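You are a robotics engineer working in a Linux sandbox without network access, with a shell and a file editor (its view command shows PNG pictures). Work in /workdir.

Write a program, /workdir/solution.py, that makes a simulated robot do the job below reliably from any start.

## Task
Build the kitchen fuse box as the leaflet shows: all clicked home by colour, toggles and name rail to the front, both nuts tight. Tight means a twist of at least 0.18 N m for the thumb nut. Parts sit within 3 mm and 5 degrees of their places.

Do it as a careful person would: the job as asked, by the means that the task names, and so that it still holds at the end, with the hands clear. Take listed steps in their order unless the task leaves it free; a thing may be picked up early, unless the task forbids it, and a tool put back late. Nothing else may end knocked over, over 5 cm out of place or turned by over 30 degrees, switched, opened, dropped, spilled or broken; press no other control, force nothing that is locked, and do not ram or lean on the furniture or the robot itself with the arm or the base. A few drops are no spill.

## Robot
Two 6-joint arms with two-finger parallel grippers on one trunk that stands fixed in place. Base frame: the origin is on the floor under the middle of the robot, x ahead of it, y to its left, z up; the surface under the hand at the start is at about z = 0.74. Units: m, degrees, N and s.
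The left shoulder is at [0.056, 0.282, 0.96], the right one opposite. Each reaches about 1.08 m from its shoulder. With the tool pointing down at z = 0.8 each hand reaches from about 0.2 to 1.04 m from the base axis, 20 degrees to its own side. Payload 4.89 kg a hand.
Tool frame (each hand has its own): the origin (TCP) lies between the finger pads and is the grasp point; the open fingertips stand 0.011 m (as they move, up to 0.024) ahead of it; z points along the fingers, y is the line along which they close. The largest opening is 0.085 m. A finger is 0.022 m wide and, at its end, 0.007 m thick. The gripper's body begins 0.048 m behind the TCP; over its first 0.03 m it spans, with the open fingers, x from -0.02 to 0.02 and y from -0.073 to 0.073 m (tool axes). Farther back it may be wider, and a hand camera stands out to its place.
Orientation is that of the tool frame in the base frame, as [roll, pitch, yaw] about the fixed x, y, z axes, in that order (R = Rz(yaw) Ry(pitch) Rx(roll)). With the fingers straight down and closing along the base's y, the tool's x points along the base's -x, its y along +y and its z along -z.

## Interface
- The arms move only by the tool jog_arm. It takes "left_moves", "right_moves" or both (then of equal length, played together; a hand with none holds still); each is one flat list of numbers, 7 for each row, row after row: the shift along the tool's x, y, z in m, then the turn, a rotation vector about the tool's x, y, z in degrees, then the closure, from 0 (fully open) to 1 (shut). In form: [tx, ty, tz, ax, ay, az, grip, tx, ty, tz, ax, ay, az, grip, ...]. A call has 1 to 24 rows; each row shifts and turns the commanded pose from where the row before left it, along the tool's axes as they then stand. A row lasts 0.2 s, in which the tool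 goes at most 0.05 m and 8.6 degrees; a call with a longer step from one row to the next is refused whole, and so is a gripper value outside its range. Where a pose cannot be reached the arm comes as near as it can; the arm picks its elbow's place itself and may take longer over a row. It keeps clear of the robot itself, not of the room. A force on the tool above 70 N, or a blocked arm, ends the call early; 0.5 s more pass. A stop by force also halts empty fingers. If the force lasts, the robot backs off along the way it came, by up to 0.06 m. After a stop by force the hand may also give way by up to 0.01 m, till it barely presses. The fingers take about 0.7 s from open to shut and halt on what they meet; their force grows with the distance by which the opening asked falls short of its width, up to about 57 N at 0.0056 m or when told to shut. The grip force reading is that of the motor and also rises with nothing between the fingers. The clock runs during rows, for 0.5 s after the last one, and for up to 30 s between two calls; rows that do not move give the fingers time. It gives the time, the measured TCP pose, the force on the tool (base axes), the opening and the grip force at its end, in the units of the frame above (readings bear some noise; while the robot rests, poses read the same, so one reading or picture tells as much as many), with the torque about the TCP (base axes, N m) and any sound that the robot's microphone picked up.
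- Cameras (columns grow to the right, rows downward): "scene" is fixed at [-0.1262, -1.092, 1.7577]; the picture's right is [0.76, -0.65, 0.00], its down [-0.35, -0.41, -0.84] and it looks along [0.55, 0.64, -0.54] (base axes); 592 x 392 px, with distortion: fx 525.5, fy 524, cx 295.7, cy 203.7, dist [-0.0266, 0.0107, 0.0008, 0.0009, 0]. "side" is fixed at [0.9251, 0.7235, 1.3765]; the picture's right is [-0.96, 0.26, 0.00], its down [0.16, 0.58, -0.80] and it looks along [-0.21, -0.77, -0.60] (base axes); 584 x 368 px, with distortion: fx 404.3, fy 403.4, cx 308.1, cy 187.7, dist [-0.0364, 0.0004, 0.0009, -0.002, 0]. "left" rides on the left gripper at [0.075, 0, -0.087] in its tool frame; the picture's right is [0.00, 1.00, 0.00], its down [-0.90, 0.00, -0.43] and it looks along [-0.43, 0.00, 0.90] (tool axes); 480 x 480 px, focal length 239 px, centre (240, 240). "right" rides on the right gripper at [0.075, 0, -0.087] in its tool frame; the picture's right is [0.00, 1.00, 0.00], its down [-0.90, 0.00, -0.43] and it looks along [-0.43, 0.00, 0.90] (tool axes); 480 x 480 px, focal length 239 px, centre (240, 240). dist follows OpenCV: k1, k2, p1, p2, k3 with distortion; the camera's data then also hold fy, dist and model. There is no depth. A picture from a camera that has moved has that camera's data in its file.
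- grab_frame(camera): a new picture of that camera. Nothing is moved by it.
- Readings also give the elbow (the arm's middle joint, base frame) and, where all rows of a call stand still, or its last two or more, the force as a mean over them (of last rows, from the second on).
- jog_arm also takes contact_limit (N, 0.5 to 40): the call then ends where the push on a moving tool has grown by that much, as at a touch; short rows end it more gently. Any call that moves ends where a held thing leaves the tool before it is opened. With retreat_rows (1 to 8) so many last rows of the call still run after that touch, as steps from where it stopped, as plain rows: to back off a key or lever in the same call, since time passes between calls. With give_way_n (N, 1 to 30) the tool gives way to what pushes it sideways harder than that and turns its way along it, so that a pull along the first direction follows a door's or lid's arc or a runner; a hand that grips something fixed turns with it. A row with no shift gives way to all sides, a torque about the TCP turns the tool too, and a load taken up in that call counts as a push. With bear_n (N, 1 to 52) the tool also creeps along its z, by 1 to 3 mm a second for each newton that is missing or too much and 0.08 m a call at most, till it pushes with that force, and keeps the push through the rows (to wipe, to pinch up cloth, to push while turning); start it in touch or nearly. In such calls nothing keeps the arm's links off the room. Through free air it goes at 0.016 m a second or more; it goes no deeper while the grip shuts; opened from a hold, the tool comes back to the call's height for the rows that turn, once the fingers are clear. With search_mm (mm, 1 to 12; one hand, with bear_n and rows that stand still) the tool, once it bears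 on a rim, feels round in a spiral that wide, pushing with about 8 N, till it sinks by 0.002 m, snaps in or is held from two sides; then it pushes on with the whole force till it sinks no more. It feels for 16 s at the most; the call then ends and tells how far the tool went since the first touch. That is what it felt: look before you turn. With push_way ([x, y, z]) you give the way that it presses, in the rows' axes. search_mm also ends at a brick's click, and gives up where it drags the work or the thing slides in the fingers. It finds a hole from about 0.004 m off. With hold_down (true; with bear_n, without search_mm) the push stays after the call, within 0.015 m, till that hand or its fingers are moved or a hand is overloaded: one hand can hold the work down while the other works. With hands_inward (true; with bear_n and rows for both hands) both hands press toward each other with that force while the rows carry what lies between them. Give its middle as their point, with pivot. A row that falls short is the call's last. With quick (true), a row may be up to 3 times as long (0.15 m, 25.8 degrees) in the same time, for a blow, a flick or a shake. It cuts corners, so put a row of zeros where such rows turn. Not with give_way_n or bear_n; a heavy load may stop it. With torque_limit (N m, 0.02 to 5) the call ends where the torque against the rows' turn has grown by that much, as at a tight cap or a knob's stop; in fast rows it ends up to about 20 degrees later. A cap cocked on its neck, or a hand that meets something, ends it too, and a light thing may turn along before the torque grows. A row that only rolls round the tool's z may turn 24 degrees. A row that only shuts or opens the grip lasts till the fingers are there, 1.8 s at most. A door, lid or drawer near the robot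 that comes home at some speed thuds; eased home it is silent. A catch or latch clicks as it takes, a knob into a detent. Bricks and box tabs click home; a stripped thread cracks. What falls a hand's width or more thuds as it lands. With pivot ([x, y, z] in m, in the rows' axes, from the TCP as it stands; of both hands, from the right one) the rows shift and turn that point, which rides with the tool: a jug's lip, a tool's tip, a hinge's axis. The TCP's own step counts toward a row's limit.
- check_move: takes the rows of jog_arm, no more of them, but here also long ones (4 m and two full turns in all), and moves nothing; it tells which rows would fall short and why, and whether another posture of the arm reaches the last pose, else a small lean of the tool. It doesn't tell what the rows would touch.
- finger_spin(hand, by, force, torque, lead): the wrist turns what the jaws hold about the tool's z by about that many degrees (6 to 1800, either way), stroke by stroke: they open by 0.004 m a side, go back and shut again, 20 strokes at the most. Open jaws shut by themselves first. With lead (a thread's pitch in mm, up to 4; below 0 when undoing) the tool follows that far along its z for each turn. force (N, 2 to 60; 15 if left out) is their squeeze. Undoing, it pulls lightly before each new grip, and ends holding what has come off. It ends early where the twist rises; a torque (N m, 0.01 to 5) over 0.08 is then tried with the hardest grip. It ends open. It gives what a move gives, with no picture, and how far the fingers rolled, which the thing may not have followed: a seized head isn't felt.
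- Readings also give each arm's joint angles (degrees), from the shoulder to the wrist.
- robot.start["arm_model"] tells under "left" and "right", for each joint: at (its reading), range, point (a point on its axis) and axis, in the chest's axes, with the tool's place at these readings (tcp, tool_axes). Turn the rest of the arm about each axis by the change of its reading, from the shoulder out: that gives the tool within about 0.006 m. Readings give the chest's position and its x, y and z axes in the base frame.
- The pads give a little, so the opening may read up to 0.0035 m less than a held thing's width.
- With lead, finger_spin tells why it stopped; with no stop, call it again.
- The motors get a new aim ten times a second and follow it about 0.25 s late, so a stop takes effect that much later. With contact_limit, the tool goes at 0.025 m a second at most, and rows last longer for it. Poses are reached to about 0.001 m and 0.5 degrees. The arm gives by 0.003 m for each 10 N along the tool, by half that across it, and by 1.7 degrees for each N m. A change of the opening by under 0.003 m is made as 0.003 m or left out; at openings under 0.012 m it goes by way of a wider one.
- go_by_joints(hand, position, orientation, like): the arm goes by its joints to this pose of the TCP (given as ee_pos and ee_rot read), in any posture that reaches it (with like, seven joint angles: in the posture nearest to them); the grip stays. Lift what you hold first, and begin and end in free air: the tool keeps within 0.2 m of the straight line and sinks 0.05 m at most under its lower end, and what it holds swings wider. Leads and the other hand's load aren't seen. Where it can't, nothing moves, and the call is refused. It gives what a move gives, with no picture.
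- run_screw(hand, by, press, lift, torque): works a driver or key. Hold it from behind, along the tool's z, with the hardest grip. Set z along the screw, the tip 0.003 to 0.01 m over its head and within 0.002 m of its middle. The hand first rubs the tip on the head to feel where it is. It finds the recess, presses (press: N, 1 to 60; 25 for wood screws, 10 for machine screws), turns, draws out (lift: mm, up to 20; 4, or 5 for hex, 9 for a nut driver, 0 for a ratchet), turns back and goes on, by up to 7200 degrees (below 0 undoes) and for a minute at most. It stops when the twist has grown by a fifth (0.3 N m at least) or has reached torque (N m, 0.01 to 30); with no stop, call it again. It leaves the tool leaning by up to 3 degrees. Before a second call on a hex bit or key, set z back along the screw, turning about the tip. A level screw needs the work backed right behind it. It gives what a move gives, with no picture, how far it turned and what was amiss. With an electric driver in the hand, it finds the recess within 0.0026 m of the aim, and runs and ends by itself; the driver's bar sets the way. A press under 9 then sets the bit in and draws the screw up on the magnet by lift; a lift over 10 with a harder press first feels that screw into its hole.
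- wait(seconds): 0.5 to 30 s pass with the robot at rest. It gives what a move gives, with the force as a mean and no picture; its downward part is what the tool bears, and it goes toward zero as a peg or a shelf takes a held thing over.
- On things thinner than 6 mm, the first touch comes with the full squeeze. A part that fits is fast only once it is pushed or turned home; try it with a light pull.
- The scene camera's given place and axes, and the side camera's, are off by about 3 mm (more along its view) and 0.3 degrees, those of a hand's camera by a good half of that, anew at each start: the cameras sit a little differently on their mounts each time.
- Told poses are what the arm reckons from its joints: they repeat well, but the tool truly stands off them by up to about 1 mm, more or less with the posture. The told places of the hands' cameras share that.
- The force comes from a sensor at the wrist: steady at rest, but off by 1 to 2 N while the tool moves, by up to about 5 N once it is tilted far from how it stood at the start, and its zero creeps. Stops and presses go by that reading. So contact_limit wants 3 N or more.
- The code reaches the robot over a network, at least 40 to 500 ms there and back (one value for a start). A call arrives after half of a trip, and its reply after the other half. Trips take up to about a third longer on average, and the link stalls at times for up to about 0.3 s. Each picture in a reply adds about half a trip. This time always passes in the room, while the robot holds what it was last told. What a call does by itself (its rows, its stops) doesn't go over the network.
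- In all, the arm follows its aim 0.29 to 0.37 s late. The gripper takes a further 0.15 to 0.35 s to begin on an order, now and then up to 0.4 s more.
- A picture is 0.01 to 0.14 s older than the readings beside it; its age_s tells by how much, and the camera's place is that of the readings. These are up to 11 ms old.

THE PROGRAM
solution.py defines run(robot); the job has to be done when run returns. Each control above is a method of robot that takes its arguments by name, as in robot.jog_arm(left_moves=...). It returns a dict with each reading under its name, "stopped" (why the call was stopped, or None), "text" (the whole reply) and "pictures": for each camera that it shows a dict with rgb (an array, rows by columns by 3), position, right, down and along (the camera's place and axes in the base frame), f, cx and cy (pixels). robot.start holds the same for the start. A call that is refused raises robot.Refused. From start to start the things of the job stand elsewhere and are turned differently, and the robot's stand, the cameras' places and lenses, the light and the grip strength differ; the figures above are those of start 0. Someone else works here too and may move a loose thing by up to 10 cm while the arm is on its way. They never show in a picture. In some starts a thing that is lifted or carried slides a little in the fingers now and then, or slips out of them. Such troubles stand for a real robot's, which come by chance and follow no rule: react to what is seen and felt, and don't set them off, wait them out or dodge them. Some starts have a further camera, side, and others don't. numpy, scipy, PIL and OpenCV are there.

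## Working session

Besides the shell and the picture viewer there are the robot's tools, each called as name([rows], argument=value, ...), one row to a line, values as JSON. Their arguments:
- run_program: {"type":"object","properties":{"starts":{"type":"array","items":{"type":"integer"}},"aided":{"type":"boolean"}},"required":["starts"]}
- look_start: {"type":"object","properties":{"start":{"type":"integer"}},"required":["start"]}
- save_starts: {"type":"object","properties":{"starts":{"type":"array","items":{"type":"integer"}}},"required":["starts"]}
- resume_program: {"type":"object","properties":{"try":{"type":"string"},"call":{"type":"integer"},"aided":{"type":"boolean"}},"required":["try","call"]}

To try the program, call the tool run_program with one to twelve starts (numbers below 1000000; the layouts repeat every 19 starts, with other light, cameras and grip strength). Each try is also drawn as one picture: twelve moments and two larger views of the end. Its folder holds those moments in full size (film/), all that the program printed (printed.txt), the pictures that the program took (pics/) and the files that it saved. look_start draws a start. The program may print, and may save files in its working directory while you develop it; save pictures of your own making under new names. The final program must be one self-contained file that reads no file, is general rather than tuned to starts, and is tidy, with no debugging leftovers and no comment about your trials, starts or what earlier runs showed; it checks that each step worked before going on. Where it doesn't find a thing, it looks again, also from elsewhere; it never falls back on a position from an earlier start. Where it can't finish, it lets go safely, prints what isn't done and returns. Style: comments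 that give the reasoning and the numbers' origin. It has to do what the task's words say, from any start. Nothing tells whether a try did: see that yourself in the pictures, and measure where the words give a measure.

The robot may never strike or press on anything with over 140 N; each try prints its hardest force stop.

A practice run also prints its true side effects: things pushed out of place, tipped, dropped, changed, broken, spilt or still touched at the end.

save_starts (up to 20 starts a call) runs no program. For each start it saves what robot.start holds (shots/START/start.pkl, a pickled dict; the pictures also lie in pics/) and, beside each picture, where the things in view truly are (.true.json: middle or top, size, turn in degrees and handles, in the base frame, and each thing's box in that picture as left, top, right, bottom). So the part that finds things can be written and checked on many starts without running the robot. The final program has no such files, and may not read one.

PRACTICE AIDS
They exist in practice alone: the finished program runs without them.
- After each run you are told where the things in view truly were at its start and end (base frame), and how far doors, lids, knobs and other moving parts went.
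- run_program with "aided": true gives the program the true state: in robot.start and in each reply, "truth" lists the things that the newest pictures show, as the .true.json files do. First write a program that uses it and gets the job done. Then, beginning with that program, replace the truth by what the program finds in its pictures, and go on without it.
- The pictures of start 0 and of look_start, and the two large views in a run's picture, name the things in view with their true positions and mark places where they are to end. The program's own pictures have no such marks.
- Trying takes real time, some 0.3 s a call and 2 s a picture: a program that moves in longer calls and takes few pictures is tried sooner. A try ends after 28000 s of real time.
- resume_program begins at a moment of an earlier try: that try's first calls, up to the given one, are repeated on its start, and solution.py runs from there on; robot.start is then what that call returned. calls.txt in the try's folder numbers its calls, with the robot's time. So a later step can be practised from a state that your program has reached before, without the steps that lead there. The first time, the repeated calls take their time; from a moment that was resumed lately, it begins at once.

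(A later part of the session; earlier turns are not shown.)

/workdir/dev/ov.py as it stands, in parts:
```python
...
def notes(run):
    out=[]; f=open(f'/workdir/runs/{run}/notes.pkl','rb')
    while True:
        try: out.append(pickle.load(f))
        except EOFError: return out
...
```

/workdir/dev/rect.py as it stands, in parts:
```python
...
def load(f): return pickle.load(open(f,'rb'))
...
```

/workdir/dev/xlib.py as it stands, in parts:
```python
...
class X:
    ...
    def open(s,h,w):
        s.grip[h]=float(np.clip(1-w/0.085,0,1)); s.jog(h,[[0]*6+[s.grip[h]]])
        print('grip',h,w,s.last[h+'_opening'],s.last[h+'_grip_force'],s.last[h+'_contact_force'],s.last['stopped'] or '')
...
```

```bash
cd /workdir && cat dev/w5.py | head -60; cat src/b_parts.py; cat src/f_plan.py
```

```text
# replay the inspects of runs: w5.py list | w5.py i,j,k | w5.py mod m r
from ov import *
import re
data.LAST["log"]=lambda *a:None
def cases(pattern):
    out=[]
    for d in sorted(glob.glob('/workdir/runs/'+pattern)):
        run=os.path.basename(d); N={n['pic']:n for n in notes(run)}; ks=[]; seen=[]
        for l in open(d+'/log.txt'):
            m=re.search(r' pic (\d+)',l)
            if m: ks.append(int(m[1]))
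            m=re.search(r'inspect \[ *(\S+) +(\S+) *\] (\d)',l)
            if m:
                k=ks[-int(m[3]):]; n=N[k[0]]; w=world_of(n); place=apply(w.site,(float(m[1]),float(m[2]),0))[:2]; T={}
                for j in k:
                    for t in N[j]['truth'] or []:
                        kind=KIND.get(t['name']); c=np.array(t['centre'])*1000
                        if kind and w.missing()[kind] and np.abs(c[:2]-place).max()<150 and all(np.linalg.norm(apply(p.frame,kind.shape.middle)-c)>9 for p in w.at_hand(kind)) and not (t['tilt']<3 and np.linalg.norm(c[:2]-w.site[:2,3])<110 and c[2]>785): T[t['name'],tuple(c)]=(kind.name,c,t['tilt'])
                if T and not any(set(T)<=s for s in seen): seen.append(set(T)); out.append((run,k,place,list(T.values())))
    return out
def replay(case,cache={}):
    run,ks,place,T=case
    if run not in cache: cache.clear(); cache[run]=pics(run)
    P=cache[run]; n=P[ks[0]][0]; w=world_of(n); pc=[Picture(P[k][1],P[k][0]['mount'],P[k][0]['opening']) for k in ks]
    for p,l in zip(w.parts,n['leaning']): p.pictures=pc[1:] if l else []
    return w,pc
if __name__=='__main__':
    if sys.argv[1]=='list':
        C=[c for p in sys.argv[2:] for c in cases(p)]; pickle.dump(C,open('../tmp/cases.pkl','wb')); print(len(C)); sys.exit()
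    C=pickle.load(open('../tmp/cases.pkl','rb'))
    for i in (range(int(sys.argv[3]),len(C),int(sys.argv[2])) if sys.argv[1]=='mod' else eval('['+sys.argv[1]+']')):
        w,pc=replay(C[i]); run,ks,place,T=C[i]; t0=time.time(); old=list(w.parts)
        (w.study if hasattr(w,'study') else lambda pc,place:(w.review(pc[0]),w.search_closely(pc,place)))(pc,place)
        new=[p for p in w.parts if p not in old]; o=''
        for name,c,tilt in T:
            m=[p for p in new if p.kind.name==name and np.linalg.norm(apply(p.frame,p.kind.shape.middle)-c)<40]
            if not m: o+=f' {name}({tilt}) MISSED'; continue
            p=m[0]; new.remove(p); d=np.linalg.norm(apply(p.frame,p.kind.shape.middle)-c); a=np.degrees(np.arccos(np.clip(p.frame[2,2],-1,1))); e=min(abs(a-tilt),abs(180-a-tilt) if p.kind is NUT else 999)
            o+=f" {name}({tilt}) {p.score:.2f} d{d:.0f} a{e:.0f}{' L'*bool(p.pictures)}{' BAD'*bool(d>4.5 or e>7)};"
        print(i,run[9:],ks[0],o,['EXTRA '+p.kind.name for p in new] or '',['LOST '+p.kind.name for p in old if p not in w.parts] or '','%.0fs'%(time.time()-t0),flush=True)


# ---------------------------------------------------------------------------------------------------- the kit
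# All sizes were measured by fitting these solids to close pictures taken from many sides. The box's frame has its
# origin on the mat under the middle of the base, x along the rail (to the right, seen from the front), y to the
# back and z up. Each part's frame has the same axes when the part is home, and its origin under the part's middle.

# What the cameras show for each material in middling light, on a face that looks up.
COLOURS = dict(white=(198, 200, 202), plate=(180, 184, 187), wall=(186, 188, 188), cover=(195, 196, 192),
               wood=(142, 127, 104), steel=(148, 154, 160), dark=(94, 98, 104), black=(50, 51, 53), mat=(64, 92, 76),
               table=(150, 160, 155), blue=(60, 103, 178), green=(64, 126, 72), yellow=(218, 179, 49),
               red=(164, 67, 64), grey=(119, 124, 132), orange=(205, 116, 56), brass=(135, 115, 62), screw=(66, 64, 64),
               copper=(172, 78, 36), sheen=(70, 70, 74), hole=(30, 32, 32))
ROW = ["yellow", "blue", "blue", "grey", "grey", "red"]  # the breakers after the leakage switch, as on the leaflet
PITCH = 18  # of the breakers on the rail
PLATE = 25.5  # the top of the base's plate, on which bars, breakers and cover sit
TABLE = -10.7  # the table's top
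MAT = 740 - TABLE  # the top of the wiring board in the robot's frame, from the table's height as the task gives it
STUD_X, STUD_TOP, COVER_TOP = 100, 98.5, PLATE + 61


def base_solids():
    solids = [box((-130, 130), (-90, 90), (0, 17), "wood"), box((-117.6, 117.6), (-77.6, 77.6), (17, PLATE), "plate"),
              box((-73, 73), (-17.5, 17.5), (PLATE, 32.2), "steel")]
    print_depth = (PLATE - 1, PLATE + 0.1)
    for side, colour in ((-1, "blue"), (1, "green")):
        solids += [box((side * 73, side * 79.7), (-21.8, 21.8), (PLATE, 45.3), "dark"),
                   cylinder(side * STUD_X, 0, 8, (PLATE, 83), "plate", 12),
                   cylinder(side * STUD_X, 0, 3, (83, STUD_TOP), "steel", 8),
                   box((side * 30, side * 60), (55, 63), print_depth, colour)]
        # A bar's holder: two U-shaped walls, 3 thick and 6 high.
        solids += [box(np.add(xs, side * 45), (48.5, 69.5), (PLATE, 31.4), "wall") for xs in both((35.5, 38.5))]
        solids += [box(np.add(xs, side * 45), np.add(ys, 59), (PLATE, 31.4), "wall")
                   for xs in both((12.2, 35.5)) for ys in both((7.5, 10.5))]
    solids.append(box((-71.7, -36.7), (-71.4, -60.6), print_depth, "white"))
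    for i, colour in enumerate(ROW):
        solids.append(box(np.add((-35.7, -18.7), i * PITCH), (-71.4, -60.6), print_depth, colour))
    return solids


def device_solids(half, colour):
    """A breaker or the leakage switch: two feet, a body with the busbar's slot in front, a nose, toggle and screws."""
    xs, nose = (-half, half), half - 0.5
    solids = [box((1 - half, half - 1), ys, (0, 6.5), "white") for ys in both((18.1, 41.1))]
    solids += [box(xs, ys, (32, 43.8), "white") for ys in ((-41.1, -34.8), (-31.3, -22.5), (22.5, 41.1))]
    solids += [cylinder(x, 32, 3.2, (43, 44), "black", 8) for x in ((0,) if half < 10 else (-9, 9))]
    return solids + [box(xs, (-41.1, 41.1), (6.5, 32), "white"), box((-nose, nose), (-22.5, 22.5), (32, 65.8), colour),
                     box((3 - nose, nose - 3), (-15.5, -8.5), (65.8, 72), "black")]


def cover_solids():
    """A lid with a window, two square holes and the name rail, on four walls."""
    lid = (58, 61)
    solids = [box((-118, 118), ys, lid, "cover") for ys in both((23.7, 78))]
    solids += [box(xs, ys, lid, "cover") for xs in both((73, 118)) for ys in both((4.2, 23.7))]
    solids += [box(xs, (-4.2, 4.2), lid, "cover") for xs in both((73, 95.7)) + both((104.1, 118))]
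    solids += [box(xs, (-78, 78), (0, lid[0]), "cover") for xs in both((115.5, 118))]
    solids += [box((-115.5, 115.5), ys, (0, lid[0]), "cover") for ys in both((75.5, 78))]
    return solids + [box((-73, 73), (-51.8, -36), (61, 72.8), "dark"),
                     box((-71, 71), (-49.5, -38.3), (72, 72.9), "white")]


class Kind:
    """A kind of part.

    shape: its looks. plain: the same without details too small to show their colour. bulk: its outer form, for
    collisions. centre: its centre of mass, roughly. zones: where it can be pinched, as (axis of the pinch, low corner,
    high corner); it is put home by the first. twins: the turns that leave it looking and working the same. entry: the
    way into its place, as offsets from there. caught: from this height over its place on, its sides are guided.
    tilt: the most by which a fall may leave it tilted.
    """

    def __init__(self, name, solids, bulk, centre, zones, twins=(), entry=(), caught=0, tilt=180):
        self.name, self.solids, self.centre, self.zones = name, solids, np.array(centre, float), zones
        self.entry, self.caught, self.tilt = np.array(entry, float), caught, tilt
        self.shape = Shape(solids)
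        self.plain = Shape([solid for solid in solids if solid[1] != "screw"])
        self.bulk = Shape(bulk or solids, spacing=7)
        self.twins = [np.eye(4)] + [turned(np.eye(4), vector, self.shape.middle) for vector in twins]
        self.round = name == "thumb nut"
        self.rests, self.topples = self.find_rests(), []

    def standing(self, down):
        """The pose in which one of its directions points down, its centre is over the origin and its foot at z = 0."""
        axis = np.cross(down, -Z)
        frame = pose(rotation=turn(180 * Y if down[2] > 0.999999 else unit(axis) * np.degrees(np.arctan2(np.linalg.norm(axis), -down[2]))))
        return shifted(frame, (*-apply(frame, self.centre)[:2], -apply(frame, self.bulk.corners)[:, 2].min()))

    def possible(self, down):
        return -down[2] > np.cos(np.radians(self.tilt)) - 1e-6

    def among(self, down, frames, angle):
        """Whether, its twins considered, a direction is that near to the one which points down in any of the poses."""
        return any(-frame[2, :3] @ twin[:3, :3] @ down > np.cos(np.radians(angle)) for twin in self.twins for frame in frames)

    def find_rests(self):
        """The poses in which it can lie on a level top: upright first, then the steadiest."""
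        hull, rests = ConvexHull(self.bulk.corners), []
        for down in hull.equations[np.unique(hull.equations.round(4) + 0.0, axis=0, return_index=True)[1], :3]:
            rest, upright = self.standing(down), down[2] < -0.999999
            corners = apply(rest, self.bulk.corners)
            footing = -ConvexHull(corners[corners[:, 2] < 0.01, :2]).equations[:, 2].max()
            tipping = np.degrees(np.arctan2(footing, apply(rest, self.centre)[2]))
            if (tipping > 9 or upright) and self.possible(down) and not self.among(down, [other for _, other in rests], 1):
                rests.append((1000 if upright else tipping, rest))
        return [rest for _, rest in sorted(rests, key=lambda item: -item[0])]

    def stances(self):
        """Its rests, then the ways in which it may lean on something: a golden spiral of directions, 14 degrees apart."""
        stances = list(self.rests)
        for i, z in enumerate(np.linspace(-0.995, 0.995, 210)):
            down = turn(137.5 * i * Z) @ (np.sqrt(1 - z * z), 0, z)
            if self.possible(down) and not self.among(down, stances, 9):
                stances.append(self.standing(down))
        return stances


def device(name, half, colour):
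    xs = (-half, half)
    bulk = [box(xs, (-41, 41), (0, 44), "white"), box(xs, (-22.5, 22.5), (44, 66), colour),
            box((3.2 - half, half - 3.2), (-15.4, -8.6), (66, 72.5), "black")]
    zones = [(1, (-half, -22.5, 44), (half, 22.5, 66)), (0, (-half, -30, 8), (half, 41, 44)),
             (0, (-half, -22.5, 25), (half, 22.5, 66)), (2, (-half, 23, 0), (half, 41, 44)),
             (2, (-half, -41, 0), (half, -23, 44))]
    # It comes from the front, over the rail's end stops and 4 mm off its left neighbour, and only then closes that gap.
    return Kind(name, device_solids(half, colour), bulk, (0, 0, 30), zones, entry=[(4, -98, 25), (4, 0, 25), (0, 0, 23)], caught=4.5)


def bar(name, colour):
    """A holder with rounded edges, which make it look a little smaller, under a brass strip with seven screws."""
    solids = [box((-34.7, 34.7), (-6.8, 6.8), (0.2, 17.8), colour), box((-31.9, 31.9), (-3.9, 3.9), (17.8, 22), "brass")]
    solids += [box((x - 2.1, x + 2.1), (-2.1, 2.1), (21.9, 22.1), "screw") for x in 8.6 * np.arange(-3, 4)]
    bulk = [box((-35, 35), (-7, 7), (0, 18), colour), box((-32, 32), (-4, 4), (18, 22), "brass")]
    zones = [(1, (-35, -7, 0), (35, 7, 18)), (0, (-35, -7, 0), (35, 7, 18)), (2, (-32, -4, 0), (32, 4, 22))]
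    return Kind(name, solids, bulk, (0, 0, 10.5), zones, [180 * Z], entry=[(0, 0, 32), (0, 0, 13)], caught=4)


SWITCH = device("earth leakage switch", 17.5, "white")
BREAKERS = {colour: device(colour + " breaker", 8.5, colour) for colour in dict.fromkeys(ROW)}
BARS = NEUTRAL_BAR, EARTH_BAR = bar("neutral bar", "blue"), bar("earth bar", "green")
COMB = [box((-71.3, 71.3), (-13, 13), (8, 11.8), "orange"), box((-71.3, 71.3), (-13, -6.1), (11.8, 21), "orange")]  # flange, ridge
BUSBAR = Kind("busbar", COMB + [box((x - 2.5, x + 2.5), (8.2, 9.8), (0, 8), "copper") for x in PITCH * np.arange(-3.5, 4)],
              COMB + [box((-65.5, 65.5), (8.1, 9.9), (0, 8), "copper")], (0, -2, 11),
              [(1, (-71, -13, 12), (71, -6, 21)), (1, (-71, -13, 8), (71, 13, 12)), (2, (-71, -13, 8), (71, -6, 21)),
               (1, (-65, 8.1, 0), (65, 9.9, 8)), (2, (-65, 2, 0), (65, 8, 11.8))],
              entry=[(0, -14, 30), (0, 0, 15)], caught=6)
BUSBAR.rests[0] = pose(12.5 * Z)  # upright, it hangs by its flange in a slotted rest
# No grasp turns it from its edge on to its teeth, or from its back on to its edge; it has to be tilted past its balance.
BUSBAR.topples = [BUSBAR.standing(unit(down)) for down in ((0, -0.8, -0.6), (0, -0.9, 0.45))]
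COVER = Kind("cover", cover_solids(), None, (0, -2, 42), [(1, (-73, -52, 61), (73, -36, 73))],
             entry=[(0, 0, 92), (0, 0, 23)], caught=6, tilt=50)
# A nut is turned by its upper half, so that the fingers pass over the breakers beside it. Its flat faces catch the light.
NUT = Kind("thumb nut", [cylinder(0, 0, 13.5, (0.05, 13.95), "black", 24), cylinder(0, 0, 13.49, (0, 14), "sheen", 24),
                         cylinder(0, 0, 3.2, (-0.1, 14.1), "hole", 8)], [cylinder(0, 0, 13.6, (0, 14), "black", 12)],
           (0, 0, 7), [(1, (-6, -13.5, 6.5), (6, 13.5, 14)), (1, (-6, -13.5, 0), (6, 13.5, 14))],
           [180 * Y, *np.outer(range(30, 360, 30), Z)], entry=[(0, 0, 27), (0, 0, 18)], caught=8.5)
BASE = Kind("base", base_solids(), None, (0, 0, 15), [])

# The leaflet's steps in their order, each with the part's place in the box's frame.
STEPS = [(NEUTRAL_BAR, (-45, 59, PLATE)), (EARTH_BAR, (45, 59, PLATE)), (SWITCH, (-54, 0, PLATE)),
         *[(BREAKERS[colour], (-27 + i * PITCH, 0, PLATE)) for i, colour in enumerate(ROW)],
         (BUSBAR, (0, -42, PLATE + 36)), (COVER, (0, 0, PLATE)),
         (NUT, (-STUD_X, 0, COVER_TOP)), (NUT, (STUD_X, 0, COVER_TOP))]

# The workplace, in the box's frame: table, wiring board with the busbar's slotted rest, and the bench to the right.
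FURNITURE = [box((-410, 410), (-390, 700), (-50, TABLE), "table"), box((-399.5, 399.5), (-140, 199.5), (TABLE, 0), "mat"),
             box((-390, -240), (-83, -71.3), (0, 20.7), "wood"), box((-390, -240), (-68.7, -62), (0, 20.7), "wood")]
BENCH = [box((428, 1200), (-138, 700), (124, 160), "steel"), box((440, 1200), (-120, 700), (-700, 124), "wall"),
         box((520, 1200), (-100, 700), (160, 215), "wall")]
# The leaflet leans back by 30 degrees; this wedge holds all of the space behind the board where it may stand.
LEAFLET = [prism((-270, 270), [(214, TABLE), (372, 262), (560, 262), (560, TABLE)], "cover")]
WORKPLACE = Shape(FURNITURE + BENCH, spacing=40)


# ---------------------------------------------------------------------------------------------------- planning
# A part is moved by a grasp that suits both where it lies and where it is to go. Costs are in rough points: a
# grasp from straight above on a broad face costs about 10, a lean of 45 degrees 18 more, a change of hands 30.

STANDOFF = 60  # the hand comes in along its fingers from this far; from there the part is in the picture's middle
RETREAT = 30  # and goes back at least this far when it has let go
HOVER = 22  # a part is lifted and set down straight over this height


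class Grasps:
    """The ways to pinch a kind of part: tool poses in the part's frame, with width, cost and number of the zone."""

    def __init__(self, kind):
        self.kind, self.by_tilt, tools, facts = kind, {}, [], []
        for zone, (axis, low, high) in enumerate(kind.zones):
            size, middle, y = np.subtract(high, low), np.add(low, high) / 2, np.eye(3)[axis]
            width, counts = size[axis], np.where(y, 1, np.ceil(size / 1.5))
            cells = np.array(list(itertools.product(*[((np.arange(n) + 0.5) / n - 0.5) * s for n, s in zip(counts, size)])))
            for angle in range(0, 360, 10):
                z = turn(angle * y) @ np.roll(y, 1)
                x, reach = np.cross(y, z), np.abs(z) @ size / 2
                depths = np.arange(3, min(2 * reach, 33) + 0.1, 1.5)
                sides, tips = (a.reshape(-1, 1) for a in np.meshgrid((0, -4, 4, -8, 8, -14, 14, -21, 21), depths - reach))
                covered = (np.abs(cells @ x - sides) < 11) & (cells @ z < tips) & (cells @ z > tips - 37.5)
                area = covered.mean(1) * size.prod() / width
                # Weight and push turn a part in the fingers the more, the farther from the pads' patch they act.
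                lever = middle + covered @ cells / np.maximum(covered.sum(1, keepdims=True), 1) - kind.centre
                cost = 2500 / np.maximum(area, 1) + 0.7 * np.abs(lever @ x) + 0.15 * np.abs(lever @ z) + 0.2 * np.abs(sides[:, 0])
                ends = middle + sides * x + tips * z
                corners = np.array([a * x + b * y for a in (-11, 0, 11) for b in (-width / 2 - 3, width / 2 + 3)])
                free = kind.bulk.distance((ends[:, None] + corners).reshape(-1, 3)).reshape(len(ends), -1).min(1) > 1.4
                for i in np.flatnonzero(free & (area >= 60)):
                    tools += [pose(ends[i] - reach_of_tips(width) * z, np.stack([s * x, s * y, z], 1)) for s in (1, -1)]
                    facts += [(width, cost[i], zone)] * 2
        self.tools, (self.widths, self.costs, self.zones) = np.array(tools), np.array(facts).T
        if kind.round:
            copies = [pose(rotation=turn(yaw * Z)) for yaw in range(0, 180, 30)]
            self.tools = np.concatenate([copy @ self.tools for copy in copies])
            self.widths, self.costs, self.zones = (np.tile(a, len(copies)) for a in (self.widths, self.costs, self.zones))

    def skewed(self, frame, yaw, tilt):
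        """The grasps, turned about the fingertips: round the vertical, and so that one finger stands higher."""
        tools, reach = frame @ self.tools, reach_of_tips(self.widths)[:, None]
        tips = tools[:, :3, 3] + reach * tools[:, :3, 2]
        tools[:, :3, :3] = turn(yaw * Z) @ tools[:, :3, :3] @ turn(tilt * X)
        tools[:, :3, 3] = tips - reach * tools[:, :3, 2]
        return inverse(frame) @ tools

    def costs_at(self, frame):
        """What each grasp's lean costs when the part lies in a pose; inf where the hand would meet the ground."""
        up = tuple(frame[2, :3].round(3))
        if up not in self.by_tilt:
            upward, lowest = np.array([*up, 0]) @ self.tools, np.empty(len(self.tools))
            for width in np.unique(self.widths):
                points, same = hand_points(round(width)), self.widths == width
                lowest[same] = (upward[same, :3] @ points[ConvexHull(points).vertices].T).min(1) + upward[same, 3]
            leans = np.degrees(np.arccos(np.clip(-upward[:, 2], -1, 1)))
            free = (lowest > (self.kind.bulk.corners @ up).min() + 1.3) & (leans < 82)
            self.by_tilt[up] = np.where(free, 0.3 * leans + 0.02 * np.maximum(leans - 30, 0) ** 2, np.inf)
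        return self.by_tilt[up]

    def righting_costs(self, frames, uprights, site):
        """For each of some poses in front of the board, about what it costs to bring the part into any upright one."""
        costs = self.costs + self.costs_at(frames[0]) + self.costs_at(uprights[0])
        usable = np.argsort(costs)[:400]
        tools = [np.array(poses)[:, None] @ self.tools[usable] for poses in (frames, uprights)]
        reached = [reachable(side, tools[0], 1.5) & reachable(side, tools[1], 1.5).any(0) for side in ("left", "right")]
        # A hand whose body, 130 mm behind the TCP, leans over toward the box may well lack room there.
        cramped = (inverse(site) @ tools[0] @ (0, 0, -130, 1))[..., 1] > -160
        return np.where(np.any(reached, 0), costs[usable] + 40 * cramped, np.inf).min(1)


grasps_of = functools.lru_cache(maxsize=None)(Grasps)


def lean_of(tools):
    return np.degrees(np.arccos(np.clip(-tools[..., 2, 2], -1, 1)))


def backed(tool, by):
    return shifted(tool, -by * tool[:3, 2])


def hand_room(side, kind, frame, grasp, width, obstacles, offsets, margins, retreat):
    """The least room round the hand as it takes or leaves a part, and the opening to do that with.

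    Shut, the hand moves by the offsets. Open by one of the margins, it moves back along its fingers by the retreat.
    """
    tool, room = frame @ grasp, 6.0
    for stop in [tool] + [shifted(tool, offset) for offset in offsets] + [backed(tool, retreat / 2), backed(tool, retreat)]:
        joints = joints_for(side, stop)
        room = min(room, room_at(obstacles, *posture(side, joints), hand_points(round(width)), 6)) if in_range(joints, 0.8) else 0
        if room < 1.3:
            return 0, None
    best = (0, None)
    for margin in margins:
        opening = min(OPEN, round(width + margin))
        points = hand_points(opening)
        # The part's own edges are tested against the hand too: a corner could hide between the hand's points.
        own = min(kind.bulk.distance(apply(grasp, points)).min(), hand_shape(opening).distance(apply(inverse(grasp), kind.bulk.edge_points)).min())
        open_room = min(room, 2 * own, *(obstacles.clearance(apply(backed(tool, by), points), enough=6) for by in range(0, retreat + 1, 10)))
        if open_room > best[0] + 0.5:
            best = (open_room, opening)
        if open_room >= room:
            break
    return best if best[0] >= 1.3 else (0, None)


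@functools.lru_cache(maxsize=None)
def hand_shape(opening):
    return Shape(hand_solids(opening) + CAMERA_BODY, spacing=50)


@dataclasses.dataclass
class Move:
    arm: Arm
    part: "Part"
    approach: np.ndarray  # the tool's pose in the part's frame before the fingers shut
    grasp: np.ndarray  # and after
    width: float
    target: np.ndarray  # the part's pose at the end
    opening: float  # of the fingers before they take the part
    release: float  # and after they have let go
    seats: bool  # whether the target is the part's place in the box
    cost: float


# Where no hand can come square to a part, it comes askew, and the shutting fingers turn the part.
SKEWS = sorted(itertools.product((0, -10, 10, -20, 20, -32, 32, -45, 45), (0, -10, 10, -20, 20)),
               key=lambda skew: abs(skew[0]) + 1.5 * abs(skew[1]))[1:]


def best_move(arms, busy, part, targets, obstacles, box, unrest, skew):
    """The cheapest move of a part to one of the targets, each a pose and its cost; None if there is none.

    box: its pose, if the targets are the part's place in it. unrest: how much chance is mixed into the costs, so
    that a failed try is not simply repeated.
    """
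    kind, grasps, seats, entry = part.kind, grasps_of(part.kind), box is not None, [HOVER * Z]
    if seats:
        entry = np.vstack([np.linspace(*kind.entry[:2], 6), kind.entry[2:]]) @ box[:3, :3].T

    def postures(side, tools):
        return joints_for(side, tools), reachable(side, tools)

    chance = np.random.default_rng(unrest)
    costs = grasps.costs + grasps.costs_at(part.frame) + unrest * chance.random(len(grasps.costs))
    # Askew, the pads meet a part at places that lie apart; more than 26 mm would take those off the pads.
    approaches = grasps.skewed(part.frame, *skew)
    costs[grasps.widths * np.sin(np.radians(np.hypot(skew[0], 3 * skew[1]).clip(0, 90))) > 26] = np.inf
    if seats:
        # The push that clicks a part home should come along the fingers; a nut needs the tool on its axis. A bar
        # has to be felt into its sharp-edged holder, which is worth setting it upright first.
        leans, most = lean_of(grasps.tools), 11 if kind in BARS and part.frame[2, 2] < 0.9 else 31
        fitting = (leans < 1) & (np.abs(grasps.tools[:, :2, 3]).max(1) < 0.1) if kind.round else leans < most
        costs = np.where(fitting & (grasps.zones == 0), costs + 2 * leans, np.inf)
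    options = []
    for a, arm in enumerate(arms):
        usable = np.flatnonzero(costs < np.inf)
        first, reached = postures(arm.side, part.frame @ approaches[usable])
        usable, first = usable[reached], first[reached]
        for t, (target, extra) in enumerate(targets):
            at_target = grasps.costs_at(target) + extra + unrest * chance.random()
            both_ends = at_target[usable] < np.inf
            chosen, start = usable[both_ends], first[both_ends]
            last, reached = postures(arm.side, target @ grasps.tools[chosen])
            total = (costs[chosen] + at_target[chosen] + (0 if arm is busy else 30)
                     + 0.03 * effort(arm, start) + 0.04 * np.abs(last - start).max(1))
            options.append(np.c_[total, np.full(len(chosen), a), np.full(len(chosen), t), chosen][reached])
    options = np.vstack(options or [np.empty((0, 4))])
    best, best_cost, taking, tests = None, np.inf, {}, 0
    for cost, a, t, i in options[np.argsort(options[:, 0])]:
        if cost >= best_cost or tests > (2500 if best is None else 150):
            break
        arm, target, approach, grasp, width = arms[int(a)], targets[int(t)][0], approaches[int(i)], grasps.tools[int(i)], grasps.widths[int(i)]
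        if (a, i) not in taking:
            taking[a, i] = hand_room(arm.side, kind, part.frame, approach, width, obstacles, (HOVER / 2 * Z, HOVER * Z),
                                     (16, 9, 26, 38) if any(skew) else (16, 9), STANDOFF)
            tests += 1
        if taking[a, i][0]:
            leaving = hand_room(arm.side, kind, target, grasp, width, obstacles, entry, (10, 5), RETREAT)
            tests += 1
            cost += 30 / taking[a, i][0] + 30 / max(leaving[0], 1e-9) - 10
            if leaving[0] and cost < best_cost:
                best, best_cost = Move(arm, part, approach, grasp, width, target, taking[a, i][1], leaving[1], seats, cost), cost
                best.facts = str(skew) + ' cost %.0f tests %d/%d room %.1f %.1f zone %d' % (cost, tests, len(options), taking[a, i][0], leaving[0], grasps.zones[int(i)])  #D
    return best
```

```bash
cd /workdir && export OMP_NUM_THREADS=1 OPENBLAS_NUM_THREADS=1; cat > /tmp/a.py <<'E'
import pickle, numpy as np
np.set_printoptions(precision=1, suppress=True, linewidth=200)
f=open('/workdir/runs/016_start265/notes.pkl','rb'); S=[]
while True:
    try: S.append(pickle.load(f))
    except EOFError: break
for s in S:
    if s['pic'] in (41,42,43,47,48,52,53):
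        inv=np.linalg.inv(s['site'])
        print(s['pic'], s['t'], s['side'], s['load'], 'tool', (inv@s['tool'])[:3,3], (inv@s['tool'])[:3,0],(inv@s['tool'])[:3,2], 'box', (inv@s['box'])[:3,3])
        for n,fr in s['parts']: print('    ', n, (inv@fr)[:3,3], (inv@fr)[:3,1], (inv@fr)[:3,2])
print(S[-1]['site'])
E
python /tmp/a.py; ls runs/016_start265/pics | sed -n 78,100p
```

```text
41 506.9 right None tool [ 16.5  -1.8 125.3] [-1.  0. -0.] [ 0.  0. -1.] box [ 0.5 -0.9  0.9]
     grey breaker [260.2  79.2   0.1] [-0.  1.  0.] [ 0. -0.  1.]
     grey breaker [375.2 -50.3   0.1] [ 0.  1. -0.] [-0.  0.  1.]
     blue breaker [ 9.  -0.1 27. ] [0. 1. 0.] [ 0. -0.  1.]
     red breaker [322.4 -51.4   0.1] [ 0.  1. -0.] [-0.  0.  1.]
     cover [ 270.  -232.5  -10.7] [-0.  1.  0.] [0. 0. 1.]
     thumb nut [-187.8  -27.9   -0. ] [-1. -0.  0.] [ 0. -0.  1.]
     busbar [-313.8  -80.2   12.6] [-0.  1.  0.] [ 0. -0.  1.]
     thumb nut [-190.7  -99.4   -0. ] [-1. -0.  0.] [ 0. -0.  1.]
42 511.2 right None tool [268.3  80.2 127.8] [-1.  0.  0.] [-0. -0. -1.] box [ 0.5 -0.9  0.9]
     grey breaker [260.2  79.2   0.1] [-0.  1.  0.] [ 0. -0.  1.]
     grey breaker [375.2 -50.3   0.1] [ 0.  1. -0.] [-0.  0.  1.]
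     red breaker [322.4 -51.4   0.1] [ 0.  1. -0.] [-0.  0.  1.]
     cover [ 270.  -232.5  -10.7] [-0.  1.  0.] [0. 0. 1.]
     thumb nut [-187.8  -27.9   -0. ] [-1. -0.  0.] [ 0. -0.  1.]
     busbar [-313.8  -80.2   12.6] [-0.  1.  0.] [ 0. -0.  1.]
     thumb nut [-190.7  -99.4   -0. ] [-1. -0.  0.] [ 0. -0.  1.]
43 533.0 right None tool [  -0.8 -157.5  190.2] [-0.  -1.   0.2] [ 0.  -0.2 -1. ] box [ 0.5 -0.9  0.9]
     grey breaker [375.2 -50.3   0.1] [ 0.  1. -0.] [-0.  0.  1.]
     red breaker [322.4 -51.4   0.1] [ 0.  1. -0.] [-0.  0.  1.]
     cover [ 270.  -232.5  -10.7] [-0.  1.  0.] [0. 0. 1.]
     thumb nut [-187.8  -27.9   -0. ] [-1. -0.  0.] [ 0. -0.  1.]
     busbar [-313.8  -80.2   12.6] [-0.  1.  0.] [ 0. -0.  1.]
     thumb nut [-190.7  -99.4   -0. ] [-1. -0.  0.] [ 0. -0.  1.]
47 550.6 right None tool [379.6 -49.9 141. ] [-1.  0. -0.] [ 0. -0. -1.] box [-0.4  0.3  0.7]
     grey breaker [375.2 -50.3   0.1] [ 0.  1. -0.] [-0.  0.  1.]
     red breaker [322.4 -51.4   0.1] [ 0.  1. -0.] [-0.  0.  1.]
     cover [ 270.  -232.5  -10.7] [-0.  1.  0.] [0. 0. 1.]
     thumb nut [-187.8  -27.9   -0. ] [-1. -0.  0.] [ 0. -0.  1.]
     busbar [-313.8  -80.2   12.6] [-0.  1.  0.] [ 0. -0.  1.]
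     thumb nut [-190.7  -99.4   -0. ] [-1. -0.  0.] [ 0. -0.  1.]
     grey breaker [  15.4 -217.1   -1.9] [-0.  1. -0.] [-1. -0. -0.]
48 565.6 right None tool [202.9  -5.1 189.3] [-0.  -1.   0.2] [ 0.  -0.2 -1. ] box [-0.4  0.3  0.7]
     red breaker [322.4 -51.4   0.1] [ 0.  1. -0.] [-0.  0.  1.]
     cover [ 270.  -232.5  -10.7] [-0.  1.  0.] [0. 0. 1.]
     thumb nut [-187.8  -27.9   -0. ] [-1. -0.  0.] [ 0. -0.  1.]
     busbar [-313.8  -80.2   12.6] [-0.  1.  0.] [ 0. -0.  1.]
     thumb nut [-190.7  -99.4   -0. ] [-1. -0.  0.] [ 0. -0.  1.]
     grey breaker [  15.4 -217.1   -1.9] [-0.  1. -0.] [-1. -0. -0.]
52 585.8 right None tool [255.1 -90.3 130.7] [-1.  0.  0.] [-0.  0. -1.] box [-1.  -0.1  0.6]
     red breaker [322.4 -51.4   0.1] [ 0.  1. -0.] [-0.  0.  1.]
     cover [ 270.  -232.5  -10.7] [-0.  1.  0.] [0. 0. 1.]
     thumb nut [-187.8  -27.9   -0. ] [-1. -0.  0.] [ 0. -0.  1.]
     busbar [-313.8  -80.2   12.6] [-0.  1.  0.] [ 0. -0.  1.]
     thumb nut [-190.7  -99.4   -0. ] [-1. -0.  0.] [ 0. -0.  1.]
     grey breaker [  15.4 -217.1   -1.9] [-0.  1. -0.] [-1. -0. -0.]
     grey breaker [251.2 -90.6   0.8] [ 0.  1. -0.] [-0.  0.  1.]
53 597.7 right grey breaker tool [ 33.4 -99.3 121.8] [-1.  0. -0.] [ 0.  0. -1.] box [-1.  -0.1  0.6]
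     red breaker [322.4 -51.4   0.1] [ 0.  1. -0.] [-0.  0.  1.]
     cover [ 270.  -232.5  -10.7] [-0.  1.  0.] [0. 0. 1.]
     thumb nut [-187.8  -27.9   -0. ] [-1. -0.  0.] [ 0. -0.  1.]
     busbar [-313.8  -80.2   12.6] [-0.  1.  0.] [ 0. -0.  1.]
     thumb nut [-190.7  -99.4   -0. ] [-1. -0.  0.] [ 0. -0.  1.]
     grey breaker [  15.4 -217.1   -1.9] [-0.  1. -0.] [-1. -0. -0.]
     grey breaker [ 29.2 -99.   52.1] [0. 1. 0.] [ 0. -0.  1.]
[[ -0.    1.    0.  854.8]
 [ -1.   -0.    0.  -49.9]
 [  0.    0.    1.  750.7]
 [  0.    0.    0.    1. ]]
245_right.png
247_right.json
247_right.png
253_right.json
253_right.png
258_right.json
258_right.png
269_right.json
269_right.png
271_right.json
271_right.png
282_right.json
282_right.png
284_right.json
284_right.png
286_right.json
286_right.png
288_right.json
288_right.png
291_right.json
291_right.png
298_right.json
298_right.png
```

```bash
cd /workdir && sed -n 215,366p runs/016_start265/log.txt | grep -E " box |STEP|TROUBLE|contact|press|SPIN|stroke|regrip" | sed -E 's/ +/ /g' | cut -c1-130; echo; grep -E " box |TROUBLE|STEP" runs/016_start264/log.txt | sed -E 's/ +/ /g' | cut -c1-100 | awk 'NR%2==0 || /STEP|TROUBLE/' | head -60
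```

```text
 572.8 c266 box 0.69 0.66 [-1.01 -0.08 0.63] [-0.05 -0.02 0.04]
 597.7 c273 box 0.77 0.62 [-0.26 -0.68 1.28] [-0.08 0.04 0. ]
 607.2 c278 box 0.66 0.68 [ 0.04 -0.73 1.42] [-0.03 -0. 0.03]
 614.1 c282 contact [0.18 0.23 1.19] [0.11 0.3 2.07]
 615.4 c283 press 14 [-1.39 -0.3 11.97] [ 0.2 0.1 -0.1] 
 616.6 c284 press 26 [-0.99 -0.2 21.27] [ 0.4 0. -1.1] heard: snap
 620.7 c288 STEP grey breaker
 643.9 c297 box 0.65 0.71 [-1.05 -0.57 1.17] [-0.03 -0.04 0.03]
 653.6 c302 box 0.59 0.82 [-1.6 -0.57 0.71] [-0.06 0.03 0.03]
 660.7 c306 contact [0.22 0.4 2.23] [0.53 0.61 2.56]
 661.8 c307 press 14 [-1.77 -2.99 10.86] [ 0.3 0.3 -0.1] 
 663.0 c308 press 26 [-3.37 -5.89 21.76] [ 0.3 0.4 -0.2] 
 664.1 c309 press 37 [-4.07 -7.79 30.16] [ 0.2 0. -1.6] heard: snap
 668.1 c313 STEP red breaker
 683.7 c321 box 0.59 0.65 [-1.59 0.52 0.72] [-0.04 -0.01 -0.54]
 693.3 c326 box 0.57 0.61 [-1.91 -0.32 0.97] [-0.03 0.02 -0.11]
 699.3 c329 contact [0.41 0.56 0.65] [ 0.05 -0.83 -0.73]
 703.3 c333 STEP busbar
 728.5 c342 box 0.73 0.78 [ 0.33 -0.6 0.66] [-0.11 0.05 -0.02]
 733.7 c346 box 0.68 0.76 [ 0.67 -0.5 0.43] [-0.09 0.11 0.02]
 740.3 c350 contact [-0.15 0.91 -2.41] [0.41 0.33 1.19]
 741.6 c351 press 14 [1.11 0.63 9.89] [ 0.5 -0.1 -1.2] 
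 742.9 c352 press 26 [-2.09 2.73 22.19] [ 0.5 0.2 -2.4] heard: snap
 746.9 c356 STEP cover
 764.2 c364 box 0.53 0.30 [ 0.81 -0.1 0.03] [-0.02 0.02 -0.1 ]
 772.9 c368 box 0.51 0.25 [ 1.09 -0.67 0.09] [ 0.01 0. -0.51]
 780.7 c372 contact [0.28 0.37 0.3 ] [-0.17 0.03 1.84]
 781.8 c373 press 6 [-0.37 0.73 4.54] [ 0. 0. -0.2] 
 782.8 c374 press 12 [ 1.93 -0.67 12.34] [-0.1 0. -0.3] 
 787.1 c379 STEP thumb nut
 803.4 c386 box 0.56 0.54 [ 0.53 -0.66 0.15] [ 0.01 -0.01 -0.04]
 808.0 c390 box 0.60 0.52 [ 0.6 -0.64 0.11] [ 0.02 -0.02 0.03]
 814.2 c394 contact [ 0.42 0.16 10.4 ] [-0.65 0.01 -0.23]
 820.8 c396 press 8 [ 0.35 -0.49 0.77] [0. 0. 0.] 
 829.4 c400 regrip 26.7 [0. 3.8 1.5] [-0.07 -0.05 -0.05] -166.01
 834.0 c401 stroke 331.93 [-0.4 3.4 0. ] [-0.11 -0.08 0.01] 
 840.9 c402 regrip 26.7 [0.6 1.1 1.9] [-0.01 0.04 -0.01] -166.12
 845.7 c403 stroke 331.57 [ 0. 1. -0.4] [-0.09 -0.02 0.01] 
 852.0 c404 regrip 26.7 [0.5 1. 1.2] [ 0.01 -0.01 -0.02] -165.85
 856.5 c405 stroke 331.72 [ 0.5 -0.1 -0.1] [ 0.24 -0.1 0.01] 
 862.4 c406 regrip 26.7 [0.4 1. 1.7] [-0.02 0.01 0. ] -165.98
 866.1 c407 stroke 331.92 [1.3 2.8 1.1] [-0.06 -0.02 0. ] 
 872.0 c408 regrip 26.7 [0.1 0.8 1.8] [-0.05 -0.02 -0.02] -166.08
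 875.6 c409 stroke 331.88 [ 0.9 -0.4 0.7] [0. 0.01 0.01] 
 881.5 c410 regrip 26.7 [-0.1 0.4 1.5] [-0.03 -0.01 0.01] -165.64
 885.2 c411 stroke 331.61 [ 0. 0.9 -0.1] [-0.13 0.01 0.02] 
 922.6 c412 SPIN {'hand': 'left', 'by': 540, 'force': 30, 'torque': 0.27, 'lead': 1} .38] | right_moment: [-0.08, 0.13, 0.0] | rig
 925.7 c415 STEP thumb nut
 957.7 c425 box 0.70 0.55 [-0.14 -0.32 0.81] [ 0.01 -0.01 -0.42]
 962.3 c429 box 0.73 0.53 [-0.24 -0.85 0.95] [-0.01 -0.02 -0.4 ]
 968.4 c433 contact [-0.11 0.39 10.9 ] [0. 0.09 0.21]
 987.5 c435 press 8 [ 0.7 1.49 11.01] [0. 0.1 0. ] 
 995.2 c439 regrip 26.7 [0.4 0.2 3.2] [0.02 0.05 0.03] -166.13
 999.2 c440 stroke 331.81 [ 0.8 -2.3 0.3] [-0.07 -0.11 0.03] 
1004.9 c441 regrip 26.7 [ 0.9 -0.1 3.1] [0.02 0.14 0.01] -166.05
1009.8 c442 stroke 332.09 [0.9 0.4 0.8] [-0.09 0.15 0.04] 
1015.8 c443 regrip 26.7 [0.3 0.3 3. ] [-0.02 0.04 0.01] -166.3
1019.9 c444 stroke 331.93 [ 0.1 -2.3 1.1] [-0.04 0.17 0.04] 
1025.9 c445 regrip 26.7 [0.5 0.5 3.1] [-0.02 0.06 0.03] -166.06
1030.0 c446 stroke 331.74 [ 0.5 -0.2 0.8] [0.01 0.08 0.03] 
1035.9 c447 regrip 26.7 [0.4 0.1 3.3] [0.04 0.05 0.04] -165.85
1039.5 c448 stroke 331.43 [0.9 0.1 0.5] [-0.06 0.07 0.03] 
1045.4 c449 regrip 26.5 [0.6 0.5 2.8] [0. 0.1 0.04] -165.45
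1049.1 c450 stroke 331.3 [ 0.9 -0.2 0.9] [0.12 0.12 0.04] 
1100.5 c451 SPIN {'hand': 'right', 'by': 540, 'force': 30, 'torque': 0.27, 'lead': 1} 05, 0.38] | right_moment: [-0.02, 0.1, 0.02]

 3.5 c1 STEP neutral bar
 55.5 c19 box 0.75 0.62 [-0.51 -1.82 0.31] [-0.06 0.05 -0.14]
 141.5 c50 box 0.52 0.68 [ 1.35 -0.57 0.48] [ 0.05 -0.08 0.06]
 151.8 c58 STEP earth bar
 227.5 c86 TROUBLE the earth bar has left the fingers
 273.5 c102 box 0.61 0.50 [-0.18 -0.82 0.5 ] [-0.06 0.04 0.01]
 298.9 c117 STEP earth leakage switch
 332.0 c131 box 0.77 0.34 [-0.66 -0.69 0.08] [-0.06 -0.01 -0.11]
 346.6 c142 STEP yellow breaker
 376.8 c153 box 0.66 0.79 [ 1.17 -0.44 0.9 ] [ 0.01 -0.04 -0.01]
 401.3 c169 STEP blue breaker
 430.6 c182 box 0.69 0.82 [ 1.11 -0.38 0.28] [ 0.03 0.02 -0. ]
 444.4 c192 STEP blue breaker
 461.8 c199 box 0.72 0.70 [0.88 0. 0.66] [0. 0.07 0.04]
 484.0 c213 STEP grey breaker
 499.4 c219 TROUBLE the grey breaker has left the fingers
 513.3 c229 box 0.64 0.77 [-0.27 0.33 0.52] [-0.04 -0. -0.11]
 547.6 c241 box 0.70 0.74 [ 1.12 -0.21 0.12] [0.12 0.06 0.02]
 562.8 c252 STEP grey breaker
 606.4 c269 box 0.72 0.50 [ 0.72 -0.11 0.84] [-0.07 0.07 0.1 ]
 630.3 c284 STEP red breaker
 656.3 c294 box 0.64 0.51 [ 0.94 -0.08 0.67] [ 0.07 0.04 -0. ]
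 672.2 c305 STEP busbar
 696.4 c314 box 0.64 0.79 [-0.45 -0.06 0.51] [-0.13 0. -0. ]
 715.1 c328 STEP cover
 741.9 c340 box 0.43 0.27 [-0.42 0.23 0.8 ] [-0. 0.04 -0.03]
 754.6 c349 STEP thumb nut
 770.6 c356 box 0.58 0.53 [-0.51 0.33 0.98] [ 0.01 0.02 -0.08]
 891.0 c385 STEP thumb nut
 916.0 c397 box 0.76 0.57 [-1.39 0.62 0.63] [-0.01 0.02 -0.08]
```

```bash
cd /workdir && for s in 248 250 252 254 255 256 257 260 261 263 264 265; do echo "== $s"; grep -E "SPIN|STOP the tw|gap" runs/016_start$s/log.txt | tail -7 | sed -E 's/ +/ /g; s/\{.*right_elbow[^|]*\|//; s/chest.*\]\]//' | cut -c1-250 | grep -v "gap -\?0\."; done
```

```text
== 248
 647.3 c319 gap 5.25
 746.1 c334 SPIN   | fingers rolled: 171.0 | strokes: 4 | stopped: the twist at the wrist rose to the torque asked for
 746.1 c334 STOP the twist at the wrist rose to the torque asked for
 784.1 c356 gap 5.44
 882.6 c371 SPIN   | fingers rolled: 171.0 | strokes: 4 | stopped: the twist at the wrist rose to the torque asked for
 882.6 c371 STOP the twist at the wrist rose to the torque asked for
== 250
 660.9 c345 gap 5.04
 702.0 c350 SPIN   | fingers rolled: 540.0 | strokes: 4
 777.9 c361 SPIN   | fingers rolled: 172.0 | strokes: 4 | stopped: the twist at the wrist rose to the torque asked for
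 777.9 c361 STOP the twist at the wrist rose to the torque asked for
 811.2 c382 gap 5.33
 909.6 c397 SPIN   | fingers rolled: 172.0 | strokes: 4 | stopped: the twist at the wrist rose to the torque asked for
 909.6 c397 STOP the twist at the wrist rose to the torque asked for
== 252
 724.5 c334 gap 5.4
 825.9 c349 SPIN   | fingers rolled: 171.0 | strokes: 4 | stopped: the twist at the wrist rose to the torque asked for
 825.9 c349 STOP the twist at the wrist rose to the torque asked for
 866.4 c370 gap 5.21
 968.2 c385 SPIN   | fingers rolled: 189.0 | strokes: 4 | stopped: the twist at the wrist rose to the torque asked for
 968.2 c385 STOP the twist at the wrist rose to the torque asked for
== 254
 690.5 c347 gap 5.22
 790.1 c362 SPIN   | fingers rolled: 171.0 | strokes: 4 | stopped: the twist at the wrist rose to the torque asked for
 790.1 c362 STOP the twist at the wrist rose to the torque asked for
 833.5 c385 gap 5.09
 931.6 c400 SPIN   | fingers rolled: 176.0 | strokes: 4 | stopped: the twist at the wrist rose to the torque asked for
 931.6 c400 STOP the twist at the wrist rose to the torque asked for
== 255
 665.8 c326 gap 5.64
 762.3 c341 SPIN   | fingers rolled: 172.0 | strokes: 4 | stopped: the twist at the wrist rose to the torque asked for
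 762.3 c341 STOP the twist at the wrist rose to the torque asked for
 798.1 c361 gap 5.26
 895.5 c376 SPIN   | fingers rolled: 193.0 | strokes: 4 | stopped: the twist at the wrist rose to the torque asked for
 895.5 c376 STOP the twist at the wrist rose to the torque asked for
== 256
 564.6 c315 gap 5.25
 658.9 c330 SPIN   | fingers rolled: 170.0 | strokes: 4 | stopped: the twist at the wrist rose to the torque asked for
 658.9 c330 STOP the twist at the wrist rose to the torque asked for
 704.2 c354 gap 6.73
 799.1 c369 SPIN   | fingers rolled: 171.0 | strokes: 4 | stopped: the twist at the wrist rose to the torque asked for
 799.1 c369 STOP the twist at the wrist rose to the torque asked for
== 257
 667.7 c310 gap 10.58
 770.2 c325 SPIN   | fingers rolled: 171.0 | strokes: 4 | stopped: the twist at the wrist rose to the torque asked for
 770.2 c325 STOP the twist at the wrist rose to the torque asked for
 816.4 c347 gap 6.06
 919.1 c362 SPIN   | fingers rolled: 196.0 | strokes: 4 | stopped: the twist at the wrist rose to the torque asked for
 919.1 c362 STOP the twist at the wrist rose to the torque asked for
== 260
 715.1 c327 gap 5.58
 821.9 c342 SPIN   | fingers rolled: 176.0 | strokes: 4 | stopped: the twist at the wrist rose to the torque asked for
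 821.9 c342 STOP the twist at the wrist rose to the torque asked for
 871.5 c364 gap 8.2
 972.7 c379 SPIN   | fingers rolled: 191.0 | strokes: 4 | stopped: the twist at the wrist rose to the torque asked for
 972.7 c379 STOP the twist at the wrist rose to the torque asked for
== 261
 758.5 c318 gap 9.56
 867.7 c333 SPIN   | fingers rolled: 189.0 | strokes: 4 | stopped: the twist at the wrist rose to the torque asked for
 867.7 c333 STOP the twist at the wrist rose to the torque asked for
 917.0 c355 gap 5.3
1026.4 c370 SPIN   | fingers rolled: 179.0 | strokes: 4 | stopped: the twist at the wrist rose to the torque asked for
1026.4 c370 STOP the twist at the wrist rose to the torque asked for
== 263
 575.6 c317 gap 8.6
 674.4 c332 SPIN   | fingers rolled: 182.0 | strokes: 4 | stopped: the twist at the wrist rose to the torque asked for
 674.4 c332 STOP the twist at the wrist rose to the torque asked for
 713.0 c355 gap 6.02
 808.8 c370 SPIN   | fingers rolled: 171.0 | strokes: 4 | stopped: the twist at the wrist rose to the torque asked for
 808.8 c370 STOP the twist at the wrist rose to the torque asked for
== 264
 790.5 c367 gap 4.87
 888.0 c382 SPIN   | fingers rolled: 171.0 | strokes: 4 | stopped: the twist at the wrist rose to the torque asked for
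 888.0 c382 STOP the twist at the wrist rose to the torque asked for
 942.0 c404 gap 3.22
 983.0 c409 SPIN   | fingers rolled: 540.0 | strokes: 4
1065.7 c420 SPIN   | fingers rolled: 242.0 | strokes: 4 | stopped: the twist at the wrist rose to the torque asked for
1065.7 c420 STOP the twist at the wrist rose to the torque asked for
== 265
 821.8 c397 gap 5.4
 922.6 c412 SPIN   | stops so far: 1, the hardest at 70 N | fingers rolled: 175.0 | strokes: 4 | stopped: the twist at the wrist rose to the torque asked for
 922.6 c412 STOP the twist at the wrist rose to the torque asked for
 988.6 c436 gap 4.9
1100.5 c451 SPIN   | stops so far: 1, the hardest at 70 N | fingers rolled: 161.0 | strokes: 4 | stopped: the twist at the wrist rose to the torque asked for
1100.5 c451 STOP the twist at the wrist rose to the torque asked for
```

```bash
cd /workdir && python - <<'E'
from PIL import Image
im=Image.open('runs/016_start261/film.png'); print(im.size)
w,h=im.size
im.crop((0,int(h*0.55),w,h)).save('tmp/v.png')
E
```

```text
(1280, 1000)
```

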